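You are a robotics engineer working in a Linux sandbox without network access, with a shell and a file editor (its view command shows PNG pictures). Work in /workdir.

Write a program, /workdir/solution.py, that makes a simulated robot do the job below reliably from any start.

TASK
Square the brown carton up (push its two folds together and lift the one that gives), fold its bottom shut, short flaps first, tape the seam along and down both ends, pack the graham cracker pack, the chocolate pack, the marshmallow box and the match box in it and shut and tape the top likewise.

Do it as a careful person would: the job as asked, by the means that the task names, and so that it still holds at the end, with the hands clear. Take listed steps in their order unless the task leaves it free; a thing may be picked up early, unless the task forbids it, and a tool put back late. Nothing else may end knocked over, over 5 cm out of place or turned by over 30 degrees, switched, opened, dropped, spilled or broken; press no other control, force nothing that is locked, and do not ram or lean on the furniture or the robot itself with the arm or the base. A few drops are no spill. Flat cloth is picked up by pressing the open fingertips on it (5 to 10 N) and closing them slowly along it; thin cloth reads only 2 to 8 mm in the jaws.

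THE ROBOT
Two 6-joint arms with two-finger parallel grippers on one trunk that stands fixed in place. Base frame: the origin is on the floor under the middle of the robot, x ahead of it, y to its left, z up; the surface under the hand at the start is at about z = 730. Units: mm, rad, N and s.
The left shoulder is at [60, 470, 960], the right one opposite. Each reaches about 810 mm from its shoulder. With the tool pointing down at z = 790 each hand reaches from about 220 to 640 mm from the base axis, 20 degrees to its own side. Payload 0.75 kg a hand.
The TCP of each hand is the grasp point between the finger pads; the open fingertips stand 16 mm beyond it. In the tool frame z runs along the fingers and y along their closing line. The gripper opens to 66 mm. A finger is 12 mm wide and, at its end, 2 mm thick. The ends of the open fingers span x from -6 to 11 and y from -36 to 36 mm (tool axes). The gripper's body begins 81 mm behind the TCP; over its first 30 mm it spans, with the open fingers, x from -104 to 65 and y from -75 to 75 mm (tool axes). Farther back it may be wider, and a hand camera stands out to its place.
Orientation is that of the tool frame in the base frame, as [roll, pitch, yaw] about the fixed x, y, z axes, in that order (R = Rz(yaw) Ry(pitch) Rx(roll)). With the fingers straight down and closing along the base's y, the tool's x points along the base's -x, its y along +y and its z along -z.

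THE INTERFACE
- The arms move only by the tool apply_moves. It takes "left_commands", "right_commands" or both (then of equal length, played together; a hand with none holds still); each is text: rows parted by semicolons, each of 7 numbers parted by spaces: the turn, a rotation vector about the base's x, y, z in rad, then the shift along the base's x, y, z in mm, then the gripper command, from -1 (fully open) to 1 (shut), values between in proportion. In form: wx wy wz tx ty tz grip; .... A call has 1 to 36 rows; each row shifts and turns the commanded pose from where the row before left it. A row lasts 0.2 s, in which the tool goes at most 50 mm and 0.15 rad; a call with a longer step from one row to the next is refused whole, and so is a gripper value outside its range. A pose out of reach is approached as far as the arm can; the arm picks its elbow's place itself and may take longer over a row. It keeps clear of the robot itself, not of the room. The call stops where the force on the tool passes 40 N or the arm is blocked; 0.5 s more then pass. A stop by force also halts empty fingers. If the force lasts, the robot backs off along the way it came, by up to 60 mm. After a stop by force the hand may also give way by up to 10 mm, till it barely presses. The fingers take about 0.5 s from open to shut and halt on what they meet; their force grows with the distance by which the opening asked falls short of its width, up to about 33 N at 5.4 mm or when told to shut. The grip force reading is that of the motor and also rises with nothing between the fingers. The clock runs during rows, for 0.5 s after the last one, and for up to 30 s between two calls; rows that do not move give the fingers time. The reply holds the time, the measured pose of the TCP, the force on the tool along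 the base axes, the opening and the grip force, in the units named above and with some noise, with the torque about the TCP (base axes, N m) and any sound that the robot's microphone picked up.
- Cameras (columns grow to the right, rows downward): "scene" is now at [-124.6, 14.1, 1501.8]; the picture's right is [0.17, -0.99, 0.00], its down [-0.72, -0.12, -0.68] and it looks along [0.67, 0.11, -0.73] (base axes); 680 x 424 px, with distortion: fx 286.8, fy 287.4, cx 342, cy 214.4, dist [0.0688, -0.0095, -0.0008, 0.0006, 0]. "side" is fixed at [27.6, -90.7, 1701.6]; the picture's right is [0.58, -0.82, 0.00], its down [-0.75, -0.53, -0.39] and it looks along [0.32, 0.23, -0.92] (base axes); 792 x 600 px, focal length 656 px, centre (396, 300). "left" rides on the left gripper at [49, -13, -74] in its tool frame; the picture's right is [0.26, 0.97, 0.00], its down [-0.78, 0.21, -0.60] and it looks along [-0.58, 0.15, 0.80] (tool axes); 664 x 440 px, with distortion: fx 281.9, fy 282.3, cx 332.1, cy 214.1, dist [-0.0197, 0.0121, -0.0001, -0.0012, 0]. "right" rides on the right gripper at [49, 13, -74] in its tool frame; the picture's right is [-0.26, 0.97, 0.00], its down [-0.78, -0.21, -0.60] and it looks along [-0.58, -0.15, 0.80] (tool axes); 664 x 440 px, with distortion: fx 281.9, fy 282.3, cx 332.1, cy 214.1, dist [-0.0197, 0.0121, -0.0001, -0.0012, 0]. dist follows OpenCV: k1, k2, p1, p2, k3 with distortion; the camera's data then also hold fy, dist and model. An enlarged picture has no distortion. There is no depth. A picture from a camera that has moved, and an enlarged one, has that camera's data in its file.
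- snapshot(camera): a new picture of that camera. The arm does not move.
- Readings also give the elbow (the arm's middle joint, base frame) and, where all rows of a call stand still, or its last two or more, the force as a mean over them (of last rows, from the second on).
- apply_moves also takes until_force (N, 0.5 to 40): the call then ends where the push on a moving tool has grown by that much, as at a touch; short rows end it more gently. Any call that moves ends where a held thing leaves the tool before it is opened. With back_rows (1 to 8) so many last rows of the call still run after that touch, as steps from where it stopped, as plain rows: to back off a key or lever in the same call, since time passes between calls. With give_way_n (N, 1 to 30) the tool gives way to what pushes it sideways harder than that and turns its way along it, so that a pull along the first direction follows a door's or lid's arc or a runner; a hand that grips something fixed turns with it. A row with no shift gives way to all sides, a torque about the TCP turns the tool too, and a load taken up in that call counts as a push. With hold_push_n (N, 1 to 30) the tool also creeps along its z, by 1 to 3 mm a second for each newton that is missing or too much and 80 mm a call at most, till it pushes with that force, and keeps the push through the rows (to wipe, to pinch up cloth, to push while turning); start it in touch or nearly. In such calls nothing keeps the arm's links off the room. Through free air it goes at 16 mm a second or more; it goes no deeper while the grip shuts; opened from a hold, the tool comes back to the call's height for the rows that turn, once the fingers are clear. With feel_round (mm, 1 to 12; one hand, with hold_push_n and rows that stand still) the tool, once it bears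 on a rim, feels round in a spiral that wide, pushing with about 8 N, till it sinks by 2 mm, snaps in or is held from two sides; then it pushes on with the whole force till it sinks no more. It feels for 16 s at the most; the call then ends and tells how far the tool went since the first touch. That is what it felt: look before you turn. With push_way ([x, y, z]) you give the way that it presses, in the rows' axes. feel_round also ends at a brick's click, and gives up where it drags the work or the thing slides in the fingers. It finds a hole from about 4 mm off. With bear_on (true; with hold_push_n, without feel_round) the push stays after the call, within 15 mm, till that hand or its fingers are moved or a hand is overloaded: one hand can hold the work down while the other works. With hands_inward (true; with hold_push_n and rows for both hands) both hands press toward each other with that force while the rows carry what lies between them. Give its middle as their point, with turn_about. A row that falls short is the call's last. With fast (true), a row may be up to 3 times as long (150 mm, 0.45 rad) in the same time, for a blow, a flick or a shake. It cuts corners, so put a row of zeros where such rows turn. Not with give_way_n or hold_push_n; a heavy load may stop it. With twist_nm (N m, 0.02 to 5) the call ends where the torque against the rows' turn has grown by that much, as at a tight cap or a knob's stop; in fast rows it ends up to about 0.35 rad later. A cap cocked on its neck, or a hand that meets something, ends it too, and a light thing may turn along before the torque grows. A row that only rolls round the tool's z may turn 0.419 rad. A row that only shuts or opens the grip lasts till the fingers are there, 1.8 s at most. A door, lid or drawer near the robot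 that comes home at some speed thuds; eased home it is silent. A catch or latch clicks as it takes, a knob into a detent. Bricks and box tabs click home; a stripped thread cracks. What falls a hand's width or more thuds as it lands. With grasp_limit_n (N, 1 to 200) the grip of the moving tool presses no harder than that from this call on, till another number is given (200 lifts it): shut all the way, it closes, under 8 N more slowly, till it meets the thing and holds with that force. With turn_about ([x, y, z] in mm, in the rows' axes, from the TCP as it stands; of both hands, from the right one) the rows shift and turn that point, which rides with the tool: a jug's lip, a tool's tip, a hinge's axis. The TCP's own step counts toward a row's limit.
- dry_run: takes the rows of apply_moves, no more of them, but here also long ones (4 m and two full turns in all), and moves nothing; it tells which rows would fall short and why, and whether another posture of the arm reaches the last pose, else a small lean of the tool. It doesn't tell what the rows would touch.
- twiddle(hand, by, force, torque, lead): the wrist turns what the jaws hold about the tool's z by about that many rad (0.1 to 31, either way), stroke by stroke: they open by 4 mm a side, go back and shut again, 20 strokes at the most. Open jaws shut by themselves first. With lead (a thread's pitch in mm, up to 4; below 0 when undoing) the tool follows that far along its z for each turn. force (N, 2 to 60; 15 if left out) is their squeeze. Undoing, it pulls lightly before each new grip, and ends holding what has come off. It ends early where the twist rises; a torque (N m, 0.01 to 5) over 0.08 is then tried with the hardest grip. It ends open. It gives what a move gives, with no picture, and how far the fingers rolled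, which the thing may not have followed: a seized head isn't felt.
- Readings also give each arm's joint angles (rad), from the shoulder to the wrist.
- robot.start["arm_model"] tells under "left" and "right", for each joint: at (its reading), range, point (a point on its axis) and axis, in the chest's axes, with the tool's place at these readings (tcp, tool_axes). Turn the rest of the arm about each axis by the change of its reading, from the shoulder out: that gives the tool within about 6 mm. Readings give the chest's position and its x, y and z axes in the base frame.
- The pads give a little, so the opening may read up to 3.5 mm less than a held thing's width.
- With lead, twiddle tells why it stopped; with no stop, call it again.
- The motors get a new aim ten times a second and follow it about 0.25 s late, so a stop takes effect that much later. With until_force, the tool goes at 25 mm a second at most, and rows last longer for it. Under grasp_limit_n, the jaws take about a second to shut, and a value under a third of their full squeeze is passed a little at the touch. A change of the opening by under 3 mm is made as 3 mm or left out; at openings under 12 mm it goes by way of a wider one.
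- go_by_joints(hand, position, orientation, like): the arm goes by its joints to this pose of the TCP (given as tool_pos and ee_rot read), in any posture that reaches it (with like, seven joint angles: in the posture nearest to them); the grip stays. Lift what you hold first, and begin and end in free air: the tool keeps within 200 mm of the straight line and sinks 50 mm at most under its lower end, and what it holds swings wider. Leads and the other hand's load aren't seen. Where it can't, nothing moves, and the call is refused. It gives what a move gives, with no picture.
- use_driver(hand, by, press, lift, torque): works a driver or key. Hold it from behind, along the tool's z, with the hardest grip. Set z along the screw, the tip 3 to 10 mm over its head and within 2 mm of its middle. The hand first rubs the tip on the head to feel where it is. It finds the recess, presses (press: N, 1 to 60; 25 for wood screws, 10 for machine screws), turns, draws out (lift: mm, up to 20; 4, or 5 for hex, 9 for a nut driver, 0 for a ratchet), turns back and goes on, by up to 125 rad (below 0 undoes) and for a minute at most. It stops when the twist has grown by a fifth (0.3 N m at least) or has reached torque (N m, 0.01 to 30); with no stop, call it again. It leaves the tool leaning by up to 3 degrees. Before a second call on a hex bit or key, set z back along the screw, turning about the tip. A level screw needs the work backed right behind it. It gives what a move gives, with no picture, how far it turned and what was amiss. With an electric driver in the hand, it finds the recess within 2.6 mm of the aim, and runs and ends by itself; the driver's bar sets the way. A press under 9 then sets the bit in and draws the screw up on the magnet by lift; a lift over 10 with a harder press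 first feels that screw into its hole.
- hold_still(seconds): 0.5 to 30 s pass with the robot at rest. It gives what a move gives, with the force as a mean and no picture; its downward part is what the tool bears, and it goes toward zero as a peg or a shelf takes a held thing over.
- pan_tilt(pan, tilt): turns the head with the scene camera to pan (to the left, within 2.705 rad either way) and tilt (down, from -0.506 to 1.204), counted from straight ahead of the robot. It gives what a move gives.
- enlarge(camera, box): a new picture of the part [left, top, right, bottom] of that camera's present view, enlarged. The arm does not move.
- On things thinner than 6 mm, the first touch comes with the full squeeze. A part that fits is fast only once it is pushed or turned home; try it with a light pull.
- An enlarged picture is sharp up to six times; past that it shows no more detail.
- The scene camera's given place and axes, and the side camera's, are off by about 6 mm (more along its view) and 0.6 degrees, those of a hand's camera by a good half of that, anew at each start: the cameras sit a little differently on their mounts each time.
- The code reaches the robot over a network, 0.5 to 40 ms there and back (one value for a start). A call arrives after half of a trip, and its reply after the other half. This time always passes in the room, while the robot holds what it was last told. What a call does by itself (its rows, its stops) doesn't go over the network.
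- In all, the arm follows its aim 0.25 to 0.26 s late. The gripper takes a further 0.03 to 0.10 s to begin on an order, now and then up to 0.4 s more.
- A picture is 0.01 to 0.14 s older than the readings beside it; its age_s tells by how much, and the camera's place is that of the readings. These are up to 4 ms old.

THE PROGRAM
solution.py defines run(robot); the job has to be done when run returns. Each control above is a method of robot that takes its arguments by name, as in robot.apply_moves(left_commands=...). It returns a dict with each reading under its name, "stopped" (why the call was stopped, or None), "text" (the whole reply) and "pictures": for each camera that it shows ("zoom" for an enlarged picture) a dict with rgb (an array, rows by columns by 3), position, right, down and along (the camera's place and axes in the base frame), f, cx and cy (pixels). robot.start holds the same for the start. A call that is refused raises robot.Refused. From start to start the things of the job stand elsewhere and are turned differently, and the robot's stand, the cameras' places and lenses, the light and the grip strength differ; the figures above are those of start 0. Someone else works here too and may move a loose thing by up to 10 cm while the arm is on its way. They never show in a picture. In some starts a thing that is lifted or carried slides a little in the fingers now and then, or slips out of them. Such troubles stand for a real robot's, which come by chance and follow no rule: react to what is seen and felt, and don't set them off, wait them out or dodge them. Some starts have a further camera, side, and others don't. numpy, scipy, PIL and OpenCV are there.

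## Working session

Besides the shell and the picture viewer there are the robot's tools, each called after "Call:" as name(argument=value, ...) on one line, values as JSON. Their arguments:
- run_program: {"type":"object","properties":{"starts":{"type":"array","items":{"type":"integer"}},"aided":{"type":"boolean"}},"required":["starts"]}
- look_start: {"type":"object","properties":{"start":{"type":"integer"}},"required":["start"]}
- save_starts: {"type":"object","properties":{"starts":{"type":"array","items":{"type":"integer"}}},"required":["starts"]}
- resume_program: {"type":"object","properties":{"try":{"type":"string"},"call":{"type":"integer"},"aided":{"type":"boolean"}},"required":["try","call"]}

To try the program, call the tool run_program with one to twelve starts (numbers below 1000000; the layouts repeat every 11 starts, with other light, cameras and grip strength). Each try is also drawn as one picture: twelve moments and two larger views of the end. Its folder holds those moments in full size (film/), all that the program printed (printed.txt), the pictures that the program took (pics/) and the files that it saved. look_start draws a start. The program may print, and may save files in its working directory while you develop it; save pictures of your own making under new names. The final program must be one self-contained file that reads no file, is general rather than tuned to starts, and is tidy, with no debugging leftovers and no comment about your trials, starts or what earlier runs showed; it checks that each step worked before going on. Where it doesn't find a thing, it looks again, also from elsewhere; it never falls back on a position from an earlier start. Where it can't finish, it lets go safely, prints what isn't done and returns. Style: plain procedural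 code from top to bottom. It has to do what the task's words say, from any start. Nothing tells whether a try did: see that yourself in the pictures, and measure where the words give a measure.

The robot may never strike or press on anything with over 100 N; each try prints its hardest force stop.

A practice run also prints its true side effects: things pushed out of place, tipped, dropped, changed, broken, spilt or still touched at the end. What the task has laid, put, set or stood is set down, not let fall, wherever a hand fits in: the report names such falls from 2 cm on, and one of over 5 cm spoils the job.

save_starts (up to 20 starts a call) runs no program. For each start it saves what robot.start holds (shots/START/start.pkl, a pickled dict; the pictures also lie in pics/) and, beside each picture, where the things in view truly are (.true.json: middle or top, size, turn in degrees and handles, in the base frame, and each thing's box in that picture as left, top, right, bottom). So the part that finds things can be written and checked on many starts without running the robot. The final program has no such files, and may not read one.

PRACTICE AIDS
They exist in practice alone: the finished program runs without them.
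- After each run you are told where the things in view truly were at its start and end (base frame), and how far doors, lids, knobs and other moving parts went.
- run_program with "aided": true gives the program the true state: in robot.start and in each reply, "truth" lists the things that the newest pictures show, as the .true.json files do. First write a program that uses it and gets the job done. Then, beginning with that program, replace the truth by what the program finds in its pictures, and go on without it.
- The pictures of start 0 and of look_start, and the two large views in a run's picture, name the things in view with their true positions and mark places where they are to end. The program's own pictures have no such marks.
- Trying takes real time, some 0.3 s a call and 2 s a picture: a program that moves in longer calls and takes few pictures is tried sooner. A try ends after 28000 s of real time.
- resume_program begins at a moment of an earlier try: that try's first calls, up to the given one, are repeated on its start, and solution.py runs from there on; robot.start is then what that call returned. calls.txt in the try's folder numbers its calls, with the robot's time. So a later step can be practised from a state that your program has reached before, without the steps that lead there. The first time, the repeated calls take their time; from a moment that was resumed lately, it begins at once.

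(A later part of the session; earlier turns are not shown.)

```bash
cd /workdir; cat src/8bturn.py src/8cpack.py src/8drun.py src/9dev.py; cat dev/build.py dev/steps.txt dev/last.sh dev/off.py dev/offshots.py dev/sub.py
```

```text
# ---------------------------------------------------------------- turning the carton over

TURNING_STATION = vec(385, 0, 0)
FLARE = -56.


def on_end():
    """The carton on one end with its mouth away from the robot, about the middle of its shut bottom's lower edge."""
    return [np.asarray(part) @ turn(Y, 90).T + END * Z for part in standing(UPRIGHT, 0, 0)]


def quarter_turn(start, end, swung, highest):
    """Clamp the long walls between the backs of the shut fingers, and tip the carton toward the robot.

    `start` and `end` are the middle between the fingers and the carton's yaw: x, y, yaw and height."""
    def clamping(part, half, height=None):
        *pose, level = start + (end - start) * part
        side = turn(Z, pose[2]) @ Y
        back = turn(side, swung - 90 * part) @ Z
        return {hand: (placed(vec(0, SIDE[hand] * half, level if height is None else height), pose),
                       frame(-back - 0.445 * SIDE[hand] * side, -side)) for hand in HANDS}

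    def excess():
        return (lag('right') - lag('left')) @ unit(aim('left')[0] - aim('right')[0]) - 13

    jaws(0, 0)
    for hand in HANDS:
        travel(hand, clamping(0, 130)[hand])
    move(**clamping(0, 98), step=15)
    settle(*HANDS)
    half = 94
    while excess() < 0:
        half -= 2
        need(half > 66 and move(**clamping(0, half), step=4), 'the hands do not get hold of the carton')
    move(**clamping(0, half, start[3] + 20), step=10)
    for part in np.linspace(0, 1, 5)[1:]:
        move(**clamping(part, half, highest), step=16)
        note('   part', part, half, excess())
        need(excess() > -9, 'the carton slipped from the hands')
        half += np.clip(excess(), -6, 6) / 2
    move(**clamping(1, half, end[3] + 20), step=10)
    move(**clamping(1, half, end[3] - 3), step=4)
    move(**together([clamping(1, 105), clamping(1, 135)]), step=8)


def turn_over():
    find_box()
    quarter_turn(np.r_[state['box'], UPENDED - 56], np.r_[TURNING_STATION, END], 15, 182)
    state['bulk'] = placed(34 * X, TURNING_STATION), X, vec(95, WIDTH / 2 + 5, 2 * END)
    park(*HANDS)
    pose = see_carton(on_end(), TURNING_STATION - vec(58, 0, 0), 120)
    state['bulk'] = placed(92 * X, pose), turn(Z, pose[2]) @ X, vec(95, WIDTH / 2 + 5, 2 * END)
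    quarter_turn(np.r_[placed(58 * X, pose)[:2], pose[2], END + 62], np.r_[TURNING_STATION - vec(30, 0, 0), 58], 35, 200)
    stands(box=TURNING_STATION + vec(35, 0, 0), rim=UPRIGHT, short=0, long=0)
    park(*HANDS)


def flare():
    """Bend both long flaps outward for good, to make room for the hand."""
    bring_box(PACKING_STATION)

    def at(angle, radius=55):
        reach, rise = radius * np.sin(np.radians(angle)), radius * np.cos(np.radians(angle))
        return {hand: (on_box(0, SIDE[hand] * (WIDTH / 2 + 33 + reach), rise), turn(Z, state['box'][2]) @ DOWN) for hand in HANDS}

    jaws(66, 66)
    for hand in HANDS:
        travel(hand, raised(at(-25)[hand], 60))
    move(**at(-25), step=15)
    settle(*HANDS)
    move(**together([at(angle) for angle in (0, 15, 30, 45, 60, 75, 92)]), step=8)
    rep('   flared')
    state['robot'].hold_still(seconds=10)
    move(**together([at(angle) for angle in (75, 60, 45, 30)]), step=10)
    move(**{hand: raised(aim(hand), 70) for hand in HANDS})
    stands(long=FLARE)
    park(*HANDS)


# ---------------------------------------------------------------- packing

# Each pack's place along the seam and the height of its bed. They lie across the seam: the low ones at the ends,
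# where the short flaps dip, and the tall ones stacked between.
STOWAGE = {'chocolate pack': (-70, 7), 'match box': (70, 7), 'graham cracker pack': (0, 4), 'marshmallow box': (0, 44)}


def way_in(name, pose, grip, about_face):
    """The left hand's poses from a pack on the table to its place; at the ends the hand leans away from the wall."""
    along, bed = STOWAGE[name]
    lean = -20 * np.sign(along)
    attitude = turn(Z, state['box'][2]) @ turn(Y, lean) @ turn(Z, about_face)
    R = attitude @ grip[1]
    aside = 5 * np.sign(R[:, 0] @ box_axes()[1])
    rest = bed + 4 + PACKS[name][1][1] / 2 * abs(np.sin(np.radians(lean))) - state['rim']
    return [gripping(pose, grip, 175)] + [
        (on_box(along, y, z) + attitude @ grip[0], R) for y, z in ((190, 72), (50, 66), (aside, 15), (aside, rest))]


def stow(name):
    size = PACKS[name][1]
    pose = fetch(name)
    bring_box(PACKING_STATION)
    options = []
    for grip in packing_grips(pose, size):
        for about_face in (90, -90):
            start = posture('left', gripping(pose, grip))
            planned = plan({'left': way_in(name, pose, grip, about_face)}, 30, {'left': start})
            if planned:
                options.append((abs(planned['left'][-1][5] - start[5]), grip, about_face))
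    need(options, 'there is no way into the carton for the ' + name)
    _, grip, about_face = min(options, key=lambda option: option[0])
    pose = take('left', pack_model(name), pose, grip, size[1], PACK_SQUEEZE)
    note('   pose', pose, tr(name), about_face, grip[1][0, 0])
    *over, mouth, rest = way_in(name, pose, grip, about_face)
    for way, step in ((over + [mouth], 20), (raised(rest, 15), 12), (rest, 5)):
        carry(name, pose, grip, way, step)
        settle('left')
        hand_view('left') if step == 20 else 0
    rep('   down', 'left')
    jaws(left=66, grasp_limit_n=FULL_SQUEEZE)
    go('left', raised(rest, 30), step=5)
    go('left', raised(rest, 65), step=12); hand_view('left')
    go('left', [mouth, over[-1]], step=20)
    park('left')
    note('   lies', tr(name))


def centre(name):
    """See that the top pack lies midway between the short flaps, which have to pass it."""
    colour, size = PACKS[name]
    bed = STOWAGE[name][1] * Z
    model = [(colour, ('inside',), [block(size) + bed])]
    for _ in range(4):
        find_box()
        goal, seam = state['box'] + 90 * Z, box_axes()[0]
        seen = locate(model, state['view'], goal)
        need(seen is not None, 'the %s is not on the stack' % name)
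        note('   off', seen - goal, tr(name))
        if np.abs((placed(block(size), seen) - on_box(0, 0, 0)) @ seam).max() < size[1] / 2 + 6:
            return
        grip = max(((place + bed, R) for place, R in pack_grips(seen, size)), key=lambda grip: ease('left', gripping(seen, grip)))
        pose = take('left', model, seen, grip, size[1], PACK_SQUEEZE)
        go('left', [gripping(pose, grip, 5), gripping(pose + goal - seen, grip, 5), gripping(pose + goal - seen, grip, 2)], step=4)
        settle('left')
        let_go('left')
        park('left')
    raise Trouble('the %s does not stay in the middle' % name)


def pack():
    insist(flare)
    for name in STOWAGE:
        insist(stow, name)
    insist(centre, name)


# ---------------------------------------------------------------- the job

def tidy_up():
    withdraw()
    if 'gun home' in state:
        insist(shove_gun, state['gun home'])


def run(robot):
    job = [('taking stock', survey), ('making room', make_room), ('squaring the carton up', square),
           ('standing it up', stand_up), ('folding the bottom shut', fold_flaps), ('taping the bottom', tape_seam),
           ('turning it over', turn_over), ('packing it', pack), ('folding the top shut', fold_flaps),
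           ('taping the top', tape_seam)]
    begin(robot)
    try:
        while job:
            job[0][1]()
            del job[0]
        print('The carton is packed, shut and taped.')
    except (Trouble, robot.Refused) as trouble:
        print('Stopped, as %s. Not done: %s.' % (trouble, ', '.join(name for name, _ in job)))
    try:
        tidy_up()
    except (Trouble, robot.Refused) as trouble:
        print('Not done: putting the tape gun back, as %s.' % trouble)


# ---- dev only
import builtins, pickle, time, base64, traceback, zlib
np.set_printoptions(precision=1, suppress=True, linewidth=220)
TRUTH={}; CALLS=[0]; HEARD=[]
def note(*a):
    with open('log.txt','a') as f: builtins.print(*[round(float(x),1) if isinstance(x,(float,np.floating)) else x for x in a],file=f)
class Counting:
    def __init__(s,r): s.r=r; s.start=r.start; s.Refused=r.Refused
    def __getattr__(s,n):
        def f(**k):
            CALLS[0]+=1; r=getattr(s.r,n)(**k)
            if r.get('pictures'):
                state['now']={t['name']:t for t in r.get('truth',[])}; TRUTH.update(state['now'])
                rd={k:v for k,v in state['reading'].items() if k not in('pictures','text','truth')}
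                with open('views.pkl','ab') as f: pickle.dump((CALLS[0],k.get('camera'),rd,state['now'],dict(joint_offset),dict(mount_error),state.get('held')),f)
            for l in r.get('text','').split('\n'):
                if l.startswith('heard'): HEARD.append(l[7:40])
            return r
        return f
def where(e): return ' < '.join(f'{f.name}:{f.lineno}' for f in traceback.extract_tb(e.__traceback__)[:0:-1])
def rep(tag='',*hands):
    note(tag,*[f"{h[0]} tip{tip(h)} err{tip(h)-aim(h)[0]} F{np.round(force(h))} gap{gap(h):.0f}" for h in hands or HANDS],*HEARD); HEARD.clear()
def qs(*hands): note('  q',*[np.round(joints(h),2).tolist() for h in hands or HANDS])
def brief(tag=''):
    o=[]
    for n,t in state.get('now',{}).items():
        n=n.replace('brown carton','')
        if n=='': o.append(f"C{[int(v) for v in t['centre']]} yaw{t['yaw']:g} tilt{t['tilt']:g}")
        elif 'now' in t and (abs(t['now'])>2 or 'wall' in n) and 'back wall' not in n and not ('right wall' in n and 'brown carton left wall' in state['now']): o.append(f"{''.join(w[0] for w in n.split())}={t['now']:.0f}")
    note('   T',tag,' '.join(o),*HEARD); HEARD.clear()
def tr(name):
    t=next((t for n,t in TRUTH.items() if name in n and ('centre' in t or 'top' in t)),None); return t and (t.get('centre',t.get('top')),t.get('yaw'),t.get('tilt'))
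def true_tube():
    t=TRUTH.get('brown carton'); w=state.get('now',{}).get('brown carton left wall') or state.get('now',{}).get('brown carton right wall')
    return t and np.r_[placed(-115*X,(*t['centre'][:2],t['yaw']))[:2],t['yaw'],w['now'] if w else -1,t['tilt']]
def true_box():
    t=state.get('now',{}).get('brown carton inside') or next(({'top':list(np.round(placed(-81.7*Y*np.sign((turn(Z,c['yaw'])@Y)@(vec(*c['centre'])-placed(0*Z,state['box']))),(*c['centre'][:2],c['yaw'])))),'yaw':c['yaw']} for c in [state.get('now',{}).get('brown carton')] if c and 'box' in state),None); f=[(''.join(w[0] for w in n.split()[2:]),round(x['now'])) for n,x in state.get('now',{}).items() if 'now' in x and (abs(x['now'])>2 and 'flap' in n or n.endswith('left wall') or n.endswith('right wall'))]
    return t and f"{np.array(t['top'][:2])} {(t['yaw']+90)%180-90:.0f} "+' '.join(f'{a}={b}' for a,b in sorted(f))
def true_gun():
    t=next((t for n,t in state.get('now',{}).items() if n.endswith('tape gun') and 'handles' in t),None)
    if not t: return None
    G0=tip_pose('right')[1]@state['held'][1].T; c=vec(*t['centre']); d=vec(*t['handles'][0])-c
    def res(v):
        G=rotation(v)@G0
        return np.r_[G@vec(-94,-18,0)-d,1.0*(np.degrees(np.arccos(G[2,2]))-t['tilt']),np.hypot(*G[:2,0])*(np.degrees(wrap(np.arctan2(G[1,0],G[0,0])-np.radians(t['yaw'])))),v*2]
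    G=rotation(least_squares(res,np.zeros(3)).x)@G0
    return c+G@(ROLLER-29*Z),G
def gunlog(tag,look=True):
    if look: state['robot'].snapshot(camera='scene')
    g=true_gun() if look else None; s,w=box_axes(); p,R=tip_pose('right'); G=R@state['held'][1].T; ro=p+G@(ROLLER-state['held'][0])
    B=on_box(0,0,2)
    f=lambda r,G:'%.0f %.0f %.0f p%.0f'%((r-B)@s,(r-B)@w,(r-B)[2],np.degrees(np.arctan2(-G[2,0],G[:,0]@s)))
    note('   ',tag,'read',f(ro,G),'true',g and f(*g),'tq %.2f'%(state['reading']['right_ft_torque']@w),'gap',gap('right'),*HEARD); HEARD.clear()
def dlook(P=(400,-60,830),w=700,tag=''):
    v=scene_view(vec(*P),w); brief(tag); return v
def checkpoint(name):
    d={k:v for k,v in state.items() if k not in('robot','reading','scene','now','view')}
    if 'scene' in state: d['scene']=dict(state['scene'],hsv=None,rgb=np.zeros(state['scene']['rgb'].shape[:2],bool))
    pickle.dump((CALLS[0],d,joint_offset,mount_error,TRUTH),open(f'cp_{name}.pkl','wb'))
def run(robot):
    robot=Counting(robot); TRUTH.update({t['name']:t for t in robot.start.get('truth',[])})
    if RESUME:
        CALLS[0],d,jo,me,T=pickle.loads(zlib.decompress(base64.b64decode(RESUME))); state.update(d,robot=robot,reading=robot.start); state.setdefault('rips',0); isinstance(state.get('long'),dict) and state.update(long=(lambda a:90 if a>60 else -56 if a<-30 else 0)(state['long']['left']),short=87*(state['long']['left']>60)); joint_offset.update(jo); mount_error.update(me); TRUTH.update(T)
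    else: begin(robot)
    try:
        for name in STEPS:
            t=time.time(); note('==',name,'call',CALLS[0],'t',state['reading']['t']); eval(name if '(' in name else name+'()'); checkpoint(name.split('(')[0]+('2' if '(*' in name else ''.join(c for c in name.partition('(')[2] if c.isalnum())))
        note('== end call',CALLS[0],'t',state['reading']['t'])
    except Exception as e:
        note('FAILED',repr(e),' < '.join(f'{f.name}:{f.lineno}' for f in traceback.extract_tb(e.__traceback__)[:0:-1]))
        try: dlook(w=900,tag='failed')
        except Exception: pass
    if BYE: robot.pan_tilt(pan=2.6,tilt=-0.4)
#!/usr/bin/env python3
# build.py [-r RUN CHECKPOINT] [-x extra.py] [-k] step step ...
import sys,glob,pickle,base64,zlib,py_compile,os
os.chdir('/workdir'); a=sys.argv[1:]; res='None'; extra=''; bye=True
while a and a[0][0]=='-':
    if a[0]=='-r':
        run=glob.glob(f'runs/{a[1]}*')[0]; b=open(f'{run}/cp_{a[2]}.pkl','rb').read(); res=repr(base64.b64encode(zlib.compress(b)).decode()); print('resume',run[5:],'call',pickle.loads(b)[0]); a=a[3:]
    elif a[0]=='-x': extra+=open(a[1]).read(); a=a[2:]
    elif a[0]=='-k': bye=False; a=a[1:]
if len(a)==1 and ':' in a[0]:
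    allsteps=open('dev/steps.txt').read().split(); i,j=a[0].split(':'); a=allsteps[allsteps.index(i) if i else 0:allsteps.index(j)+1 if j else None]
open('solution.py','w').write(''.join(open(f).read() for f in sorted(glob.glob('src/*.py')))+extra+f'\nSTEPS={a!r}\nBYE={bye}\nRESUME={res}\n')
py_compile.compile('solution.py',doraise=True)
survey make_room square stand_up fold_flaps tape_seam turn_over pack fold_flaps(*[]) tape_seam(*[]) tidy_up
#!/bin/bash
# usage: last.sh cols scale pattern ; env W N M R A(=first picture number)
cd /workdir; R=${R:-$(ls -d runs/* | sort | tail -1)}; echo $R
cat $R/log.txt 2>/dev/null | cut -c1-${W:-170} | tail -${N:-200}
F=$(ls $R/pics/*.png 2>/dev/null | grep -v /000_ | awk -F/ -v a=${A:-0} '{split($NF,x,"_"); if (x[1]+0>=a) print}' | grep -E "${3:-zoom}" | tail -${M:-24}); [ -n "$F" ] && python3 dev/mont.py pics/m.png ${1:-3} ${2:-0.7} $F; true
# offline access to the pictures of runs
import glob,json,pickle,os,sys,numpy as np
from PIL import Image
os.chdir('/workdir')
exec(''.join(open(f).read() for f in sorted(glob.glob('src/*.py'))))
def note(*a): print(*[round(float(x),1) if isinstance(x,(float,np.floating)) else x for x in a])
def rundir(run): return sorted(glob.glob(f'runs/{run}*'))[0]
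def index(run):
    out={}; f=rundir(run)+'/views.pkl'
    if os.path.exists(f):
        with open(f,'rb') as h:
            try:
                while True: r=pickle.load(h); out[r[0]]=r
            except EOFError: pass
    return out
def cal(run,cp):
    _,d,jo,me,T=pickle.load(open(f'{rundir(run)}/cp_{cp}.pkl','rb')); joint_offset.update(jo); mount_error.update(me); state.update(d); return T
def load(run,call,camera='scene'):
    ix=index(run); fs=sorted((f for f in glob.glob(f'{rundir(run)}/pics/*.png') if '/000_' not in f),key=lambda f:int(os.path.basename(f).split('_')[0]))
    ks=[k for k,r in ix.items() if r[1]]
    f=fs[len(fs)-len(ks)+ks.index(call)] if ix else glob.glob(f'{rundir(run)}/pics/{call:03d}_*.png')[0]; p=json.load(open(f[:-3]+'json')); p['rgb']=np.array(Image.open(f).convert('RGB'))
    r=index(run).get(call)
    if r: camera=r[1]; state['reading']=r[2]; state['now']=r[3]; TRUTH.update(r[3]); joint_offset.update(r[4]); mount_error.update(r[5]); state['held']=r[6]
    return as_view(camera,p)
def draw(view,parts=(),rims=(),text=''):
    im=view['rgb'].copy()
    for part in parts:
        fl=project(view,np.asarray(part)).astype(np.float32); cv2.polylines(im,[np.round((cv2.convexHull(fl)-.5)*8).astype(np.int32)],True,(0,255,255),1,cv2.LINE_AA,3)
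    for px in rims:
        for x,y in px: cv2.circle(im,(int(x),int(y)),1,(255,0,255),-1)
    cv2.putText(im,str(text),(4,14),0,.45,(255,255,0),1); return im
def sheet(ims,cols=3,scale=.8,out='pics/m.png'):
    ims=[cv2.resize(i,None,fx=scale,fy=scale,interpolation=cv2.INTER_AREA) for i in ims]; h=max(i.shape[0] for i in ims); w=max(i.shape[1] for i in ims)
    W=np.zeros((h*((len(ims)+cols-1)//cols),w*cols,3),np.uint8)
    for k,i in enumerate(ims): W[h*(k//cols):h*(k//cols)+i.shape[0],w*(k%cols):w*(k%cols)+i.shape[1]]=i
    Image.fromarray(W).save(out)
exec(open('/workdir/dev/off.py').read())
def shot(s,camera):
    st=pickle.load(open(f'shots/{s}/start.pkl','rb')); state['reading']=st; p=dict(st['pictures'][camera])
    if 'dist' in p:
        K=np.array([[p['f'],0,p['cx']],[0,p.get('fy',p['f']),p['cy']],[0,0,1]]); K2=K.copy(); K2[1,1]=p['f']
        p['rgb']=cv2.undistort(p['rgb'],K,np.array(p['dist']),None,K2)
    T={}
    for f in glob.glob(f'shots/{s}/pics/*.true.json'):
        for t in json.load(open(f))['things']: T[t['name']]=t
    balance.clear()
    return as_view(camera,p),T
def sub(p,*pairs):
    p='/workdir/'+p; s=open(p).read()
    for a,b in pairs:
        assert s.count(a)==1,(p,a,s.count(a))
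        s=s.replace(a,b)
    open(p,'w').write(s)
```

```bash
cd /workdir; cat runs/094*/log.txt | cut -c1-200 | head -40; cat dev/mock.py
```

```text
== turn_over call 572 t 980.0
   box [ 363.8 -127.5  -12.1] [0.7 0.7 0.4] 128 474 1 true [ 362. -130.] -12 bbf=90 lbf=90 rbf=90
   mv l tip[384.1 -42.2 867.7] err[ 4.   9.  -8.3] F[-4. 13. -1.] gap0 r tip[ 348.8 -208.3  873. ] err[ 1.3 -4.6 -3. ] F[-0. -5. -4.] gap0
   T  C[380, -50, 872] yaw168 tilt90 bbf=90 fbf=90 lbf=90 rbf=90 lw=89
   mv l tip[386.2 -10.9 905.4] err[ 4.9  7.7 -6.6] F[ 6. -2. -2.] gap0 r tip[ 357.2 -178.4  908.8] err[ 0.4 -5.8 -3.2] F[ 3. -2. -0.] gap0
   T  C[382, -19, 905] yaw171 tilt91 bbf=90 fbf=90 lbf=90 rbf=90 lw=89
   part 0.2 78 1.0
   mv l tip[384.7  20.1 907. ] err[ 2.1  5.8 -5. ] F[ 5. -1. -1.] gap0 r tip[ 369.7 -149.4  906.7] err[ 3.6 -7.6 -5.3] F[-0. -4.  3.] gap0
   T  C[385, 12, 902] yaw175 tilt90 fbf=90 bbf=90 lbf=90 rbf=90 lw=89
   part 0.5 78.5 0.2
   mv l tip[387.7  51.6 912.3] err[3.9 5.  0.3] F[1. 1. 1.] gap0 r tip[ 381.6 -118.8  907.9] err[ 6.  -8.5 -4.1] F[-0. -5.  4.] gap0
   T  C[386, 43, 902] yaw177 tilt90 fbf=90 bbf=90 ftf=3 lbf=90 rbf=90 lw=89
   part 0.8 78.6 0.3
   mv l tip[389.1  84.4 911.9] err[ 4.1  5.7 -0.1] F[-0.  5.  4.] gap0 r tip[393.4 -86.5 912.6] err[ 8.4 -7.8  0.6] F[ -2. -13.   6.] gap0
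   T  C[390, 77, 902] yaw-180 tilt90 fbf=90 bbf=90 ftf=4 rbf=90 lbf=90 lw=89
   part 1.0 78.7 0.4
   mv l tip[387.8  84.3 866.4] err[ 2.8  5.4 -2.1] F[-2.  9.  2.] gap0 r tip[393.1 -86.9 866.9] err[ 8.1 -8.  -1.6] F[-2. -9.  4.] gap0
   T  C[386, 77, 885] yaw-180 tilt90 fbf=90 bbf=90 rbf=90 lbf=90 lw=89
   mv l tip[387.4  83.7 843. ] err[ 2.4  4.8 -2.5] F[-2.  9.  3.] gap0 r tip[393.  -87.7 843.2] err[ 8.  -8.8 -2.3] F[-1. -8.  3.] gap0
   T  C[381, 76, 869] yaw-179 tilt90 fbf=90 bbf=90 rbf=90 lbf=90 lw=89
   mv l tip[385.5 133.7 850.4] err[ 0.5 -1.3  1.9] F[ 1. -3. -4.] gap0 r tip[ 388.9 -136.5  847. ] err[ 3.9 -1.5 -1.5] F[ 0.  3. -4.] gap0
   T  C[376, 76, 848] yaw-90 tilt89 bbf=90 fbf=90 lbf=90 lw=89
   box [326.8  -2.6   0.9] [0.8 0.5 0.5] 243 346 0 true [331.  -6.] -90 
   mv l tip[386.8  82.6 928. ] err[ 3.3  6.3 -2.5] F[-1.  7. -2.] gap0 r tip[389.2 -86.7 926.2] err[ 3.1 -7.  -4.3] F[ 0. -6. -4.] gap0
   T  C[377, 75, 867] yaw180 tilt90 lw=89 lbf=90 fbf=90 bbf=90
   mv l tip[377.8  83.  927.8] err[ 1.3  6.3 -2.2] F[ 5. -1.  0.] gap0 r tip[381.9 -86.4 924.9] err[ 3.6 -7.2 -5.1] F[ 6.  0. -1.] gap0
   T  C[369, 75, 867] yaw87 tilt90 lw=89 lbf=90 fbf=90 bbf=90
   part 0.2 78 0.5
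   mv l tip[370.2  82.2 926.8] err[ 0.9  4.7 -3.2] F[ 4. -1. -1.] gap0 r tip[373.9 -86.9 925.1] err[ 3.4 -7.9 -4.9] F[ 4.  0. -1.] gap0
   T  C[374, 75, 866] yaw2 tilt90 lw=89 lbf=90 fbf=90 bbf=90
   part 0.5 78.3 -0.4
   mv l tip[362.4  82.9 925.4] err[ 0.2  5.2 -4.6] F[ 3. -2. -2.] gap0 r tip[367.2 -86.6 923.6] err[ 4.4 -8.2 -6.4] F[ 3.  2. -1.] gap0
   T  C[351, 75, 862] yaw-179 tilt90 lw=89 lbf=90 fbf=90 bbf=90
   part 0.8 78.1 0.4
   mv l tip[356.8  83.8 924.8] err[ 1.8  5.6 -5.2] F[2. 4. 2.] gap0 r tip[361.1 -86.2 924.5] err[ 6.1 -8.  -5.5] F[ 0. -4.  2.] gap0
   T  C[358, 77, 857] yaw2 tilt90 lw=89 lbf=90 fbf=90 bbf=90
   part 1.0 78.3 0.5
   mv l tip[358.6  84.6 807.9] err[ 3.6  6.1 -0.1] F[-1. 10.  5.] gap0 r tip[364.4 -86.5 806.5] err[ 9.4 -8.  -1.5] F[ -3. -11.   6.] gap0
   T  C[364, 78, 848] yaw-90 tilt89 fbf=90 bbf=90 lbf=90 lw=89
   mv l tip[358.   84.  784.1] err[ 3.   5.5 -0.9] F[-1.  9.  6.] gap0 r tip[364.4 -87.5 784.7] err[ 9.4 -8.9 -0.3] F[ -2. -12.   7.] gap0
import sys,pickle,json,glob,os,numpy as np,traceback
os.makedirs('/tmp/mock',exist_ok=True); os.chdir('/tmp/mock')
def one(st):
    if os.path.exists('log.txt'): os.remove('log.txt')
    G={}; exec(compile(open('/workdir/solution.py').read(),'solution.py','exec'),G)
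    start=pickle.load(open(f'/workdir/shots/{st}/start.pkl','rb')); T={}
    for f in glob.glob(f'/workdir/shots/{st}/pics/*.true.json'):
        for t in json.load(open(f))['things']: T[t['name']]=t
    GUN={2:(470,-415,5),4:(535,-439,-3),5:(438,-366,33),7:(480,-440,5),8:(414,-388,-8),9:(420,-400,10),10:(474,-416,10)}
    if 'red tape gun' not in T: g=GUN[st]; T['red tape gun']=dict(name='red tape gun',centre=[g[0],g[1],759],yaw=g[2],tilt=0)
    start['truth']=list(T.values())
    class Rb:
        class Refused(Exception): pass
        def __init__(s): s.start=start; s.r=dict(start); s.r['stopped']=None; s.r['text']=''; s.n=0
        def put(s,h):
            q=G['state'][h]['q']-G['joint_offset'][h]; p,R=G['forward'](h,q)
            s.r[h+'_tool_pos']=list(p); s.r[h+'_ee_rot']=list(G['Rotation'].from_matrix(R).as_euler('xyz'))
            s.r[h+'_joint angles']=list(np.insert(q*G['JOINT_SIGN'][h],2,0)); s.r[h+'_finger_gap']=G['state'][h]['gap']
        def apply_moves(s,**k):
            s.n+=1
            for h in('left','right'):
                if h+'_commands' in k:
                    A=np.array([[float(x) for x in r.split()] for r in k[h+'_commands'].split(';')])
                    if np.linalg.norm(A[:,3:6],axis=1).max()>50 or np.linalg.norm(A[:,:3],axis=1).max()>.15: print('ROW TOO LONG')
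                s.put(h)
            s.r['t']=round(s.r['t']+.5+.2*len(A),1); return dict(s.r)
        def enlarge(s,camera,box):
            assert box[2]>box[0] and box[3]>box[1] and min(box)>=0,box
            return {'pictures':{'zoom':start['pictures'][camera]},'truth':start['truth']}
        def snapshot(s,camera): return {'pictures':{camera:start['pictures'][camera]},'truth':start['truth']}
        def __getattr__(s,n): return lambda **k: dict(s.r,pictures=None)
    rb=Rb()
    if G['RESUME']:
        _,d,jo,_,_=pickle.loads(G['zlib'].decompress(G['base64'].b64decode(G['RESUME']))); G['state'].update(d); G['joint_offset'].update(jo); rb.put('left'); rb.put('right'); start.update(rb.r)
    G['T']=T; exec(open('/workdir/dev/stubs.py').read(),G)
    G['run'](rb); L=open('log.txt').read()
    print(st,[l for l in L.split('\n') if l.startswith('FAILED')] or 'ok',rb.n,'moves',rb.r['t'],'s')
    if 'v' in sys.argv: print(L)
    print('   tight:',*[f'{k[0]}/{k[1]} r{v[0]:.0f} j{v[1]:.2f} d{v[2]:.0f};' for k,v in G['REACH'].items() if (v[0]>585 or v[1]<.15 or v[2]<15) and k[0]!='survey'])
for a in sys.argv[1:]:
    if a=='all': [one(s) for s in range(11)]
    elif a not in 'vq': one(int(a))
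```

```bash
cd /workdir; cat dev/stubs.py; grep -n "T \|box" runs/093_start12/log.txt | sed -n 1,40p | cut -c1-180
```

```text
def fit_outlines(rims,shapes,guess,spread,gates=None):
    shapes(np.asarray(guess,float)); return np.asarray(guess,float),np.asarray(spread,float)*.02,200*len(rims)
def calibrate(views,flat): return np.r_[flat,np.zeros(30)],np.zeros(33),200*len(views)
def rim(*a,**k): return np.zeros((100,2)),np.zeros((100,2))
W={n:np.r_[t['centre'][:2],t['yaw']] for n,t in T.items() if 'yaw' in t and 'centre' in t}
W['flat']=np.r_[placed(-115*X,W['brown carton'])[:2],W['brown carton'][2]]; seen={}
def find_flat():
    seen['flat']=seen.get('flat',0)+1
    return (BENCH if seen.get('dragged') else W['flat']),scene_view(vec(400,-60,TABLE),900)
def locate(model,view,guess): return np.asarray(guess,float)
def find_gun(): return seen.get('gun',W['red tape gun'])
def find_pack(name,view): seen['pack']=name; return W[name]
def share(view,parts,*c):
    p=np.asarray(parts)[0]; r=cv2.minAreaRect(p[:,:2].astype(np.float32))
    return float(all(cv2.rotatedRectangleIntersection(r,(tuple(W[n][:2]),tuple(PACKS[n][1][:2]),W[n][2]))[0]==0 for n in PACKS))
def creep(ways,most,give=4.,step=2.):
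    if give==6: seen['dragged']=1
    move(**{h:(aim(h)[0]+w*min(most/2,14),aim(h)[1]) for h,w in ways.items()}); return True
_need=need
def need(c,t):
    if not c and not any(k in t for k in ('missed','did not get to','do not give','does not take')): _need(c,t)
_let=let_go; _take=take
def take(hand,model,pose,grip,*a,**k): seen['grip']=grip; return _take(hand,model,pose,grip,*a,**k)
def let_go(hand,*a,**k):
    p,R=aim(hand); K=R@seen['grip'][1].T; pose=np.r_[(p-K@seen['grip'][0])[:2],np.degrees(np.arctan2(K[1,0],K[0,0]))]
    if hand=='right': seen['gun']=pose
    else: W[seen['pack']]=pose
    _let(hand,*a,**k)
_play=play
def play(planned,**k):
    import inspect
    fn=next(f.function for f in inspect.stack(0)[1:] if f.function not in('move','go','shift','travel','swing','creep','park','let_go','<lambda>'))
    for h,qs_ in planned.items():
        for q in qs_:
            p,R=forward(h,q); d=np.linalg.norm(p-WRIST*R[:,2]-SHOULDER[h]); m=min((q-JOINT_LOW).min(),(JOINT_HIGH-q).min()); hull=p+HAND_HULL@R.T
            deck=np.maximum(hull[:,0]-DECK_FRONT,hull[:,2]-DECK_TOP).min()
            o=REACH.setdefault((fn,h[0]),[0,9,999]); o[:]=max(o[0],d),min(o[1],m),min(o[2],deck)
    if 'q' in __import__('sys').argv: note('      ',fn,*[(h[0],round(np.linalg.norm(forward(h,v[-1])[0]-WRIST*forward(h,v[-1])[1][:,2]-SHOULDER[h])),np.round(v[-1],2).tolist()) for h,v in planned.items()])
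    return _play(planned,**k)
REACH={}
def true_gun(): return None
if 'gun home' in state: seen['gun']=GUN_DOCK
def bare(*a): return False
def sight_gun():
    go('right', rolling(END + 5, 40, 80), step=12)
_share=share
def share(view,parts,*c): return 0. if len(parts)==5 else _share(view,parts,*c)
_lag=lag
def lag(hand):
    import inspect
    if inspect.stack(0)[1].function=='excess': return -SIDE[hand]*Y*max(0,88-np.linalg.norm(aim('left')[0]-aim('right')[0])/2)
    return _lag(hand)

def see_carton(parts,guess,height):
    state['view']=scene_view(placed(height*Z,guess),680); return np.asarray(guess,float)
13:   match box [655.4 205.1 138.5] ([658.0, 205.0, 743.0], 140.0, 0)
19:   match box [599.3 375.6 179.7] ([602.0, 377.0, 743.0], -179.0, 0)
23:   marshmallow box [446.7 299.3  95.5] ([448.0, 300.0, 751.0], -83.0, 0)
43:   box [377.9 -51.1 -46.1] [0.7 0.5 0.4] 187 449 2 true [379. -50.] -45 
45:   box [378.6 -49.7 -45.3] [0.7 0.5 0.4] 181 433 1 true [380. -49.] -45 
47:   box [ 363.1 -124.4  -12.3] [0.6 0.5 0.3] 182 420 0 true [ 366. -123.] -12 rbf=86
51:   T held C[381, -48, 861] yaw168 tilt90 rbf=90 fbf=90 bbf=90 lbf=90 ftf=-3 lw=90 btf=4
57:   T trouble C[382, -49, 861] yaw168 tilt90 rbf=90 fbf=90 bbf=90 lbf=90 ftf=-3 lw=89
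64:   box [ 361.1 -131.2  -12.7] [0.7 0.6 0.3] 136 477 1 true [ 365. -129.] -12 bbf=90 fbf=90 ftf=-3 lbf=90 lw=89 rbf=90 rw=89
69:   box [ 361.2 -131.3  -12.7] [0.6 0.5 0.3] 151 463 1 true [ 365. -129.] -12 bbf=90 fbf=90 ftf=-3 lbf=90 lw=89 rbf=90 rw=89
73:   box [ 362.7 -126.2  -12.1] [0.7 0.5 0.4] 154 381 1 true [ 365. -126.] -12 bbf=90 btf=2 fbf=90 lbf=90 lw=89 rbf=90 rw=89
78:   box [ 363.2 -125.4  -12.8] [0.6 0.5 0.4] 161 477 1 true [ 366. -125.] -12 bbf=90 lbf=90 rbf=90
84:   box [ 363.2 -125.2  -12.4] [0.6 0.6 0.4] 153 477 1 true [ 366. -125.] -12 bbf=90 lbf=90 rbf=90
89:   box [318.    0.7  -0.5] [0.7 0.4 0.3] 258 381 0 true [326.   1.] -90 
97:   box [410.4   0.1   0.5] [0.8 0.4 0.3] 237 472 2 true [412.   1.] 0 
99:   box [376.2 -10.7  -0.4] [0.6 0.3 0.2] 285 457 1 true [377.  -8.] 0 
103:   box [373.6 -13.6   0.3] [0.4 0.4 0.2] 330 465 0 true [373. -11.] 0 
111:   match box [599.2 375.5 179.6] ([602.0, 377.0, 743.0], -179.0, 0)
112:   box [373.7 -11.2  -0.1] [0.4 0.4 0.2] 290 444 1 true [373. -11.] 0 
121:   box [373.7 -11.3  -0.2] [0.4 0.4 0.2] 304 450 1 true [373. -11.] 0 
129:   marshmallow box [446.  299.4  96.4] ([448.0, 300.0, 751.0], -83.0, 0)
130:   box [373.7 -11.3  -0.1] [0.4 0.4 0.2] 304 450 1 true [373. -11.] 0 
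137:   box [373.7 -11.6  -0.3] [0.5 0.4 0.2] 308 437 0 true [373. -11.] 0 
141:   box [373.6 -11.3  -0.2] [0.4 0.4 0.2] 297 438 1 true [373. -11.] 0 
143:   box [370.3 -37.6 -42.2] [0.5 0.5 0.2] 266 422 1 true [368. -38.] -42 
145:   box [370.3 -37.6 -42.1] [0.5 0.5 0.2] 260 412 1 true [368. -38.] -42 
147:   box [ 399.2 -119.6  -11.7] [0.5 0.4 0.3] 260 486 0 true [ 399. -118.] -11 btf=-54
151:   T held C[415, -38, 782] yaw-11 tilt90 ltf=90 ftf=90 btf=90 lw=89 lbf=90 rtf=90 fbf=90 bbf=90 rbf=90
159:   box [ 398.8 -119.5  -11.5] [0.7 0.5 0.3] 163 398 1 true [ 399. -118.] -11 bbf=90 btf=90 fbf=90 ftf=90 lbf=90 ltf=90 lw=89 rtf=90
164:   box [ 398.9 -119.7  -11.4] [0.6 0.6 0.3] 157 393 0 true [ 399. -119.] -11 bbf=90 btf=90 fbf=90 ftf=90 lbf=90 ltf=90 lw=89 rtf=90
168:   box [ 399.  -119.4  -11.5] [0.6 0.4 0.3] 191 393 1 true [ 399. -119.] -11 bbf=90 btf=90 fbf=90 ftf=90 ltf=90 lw=89 rtf=90 rw=89
173:   box [ 402.  -124.5  -10.9] [0.8 0.5 0.3] 146 377 1 true [ 402. -124.] -11 btf=90
```

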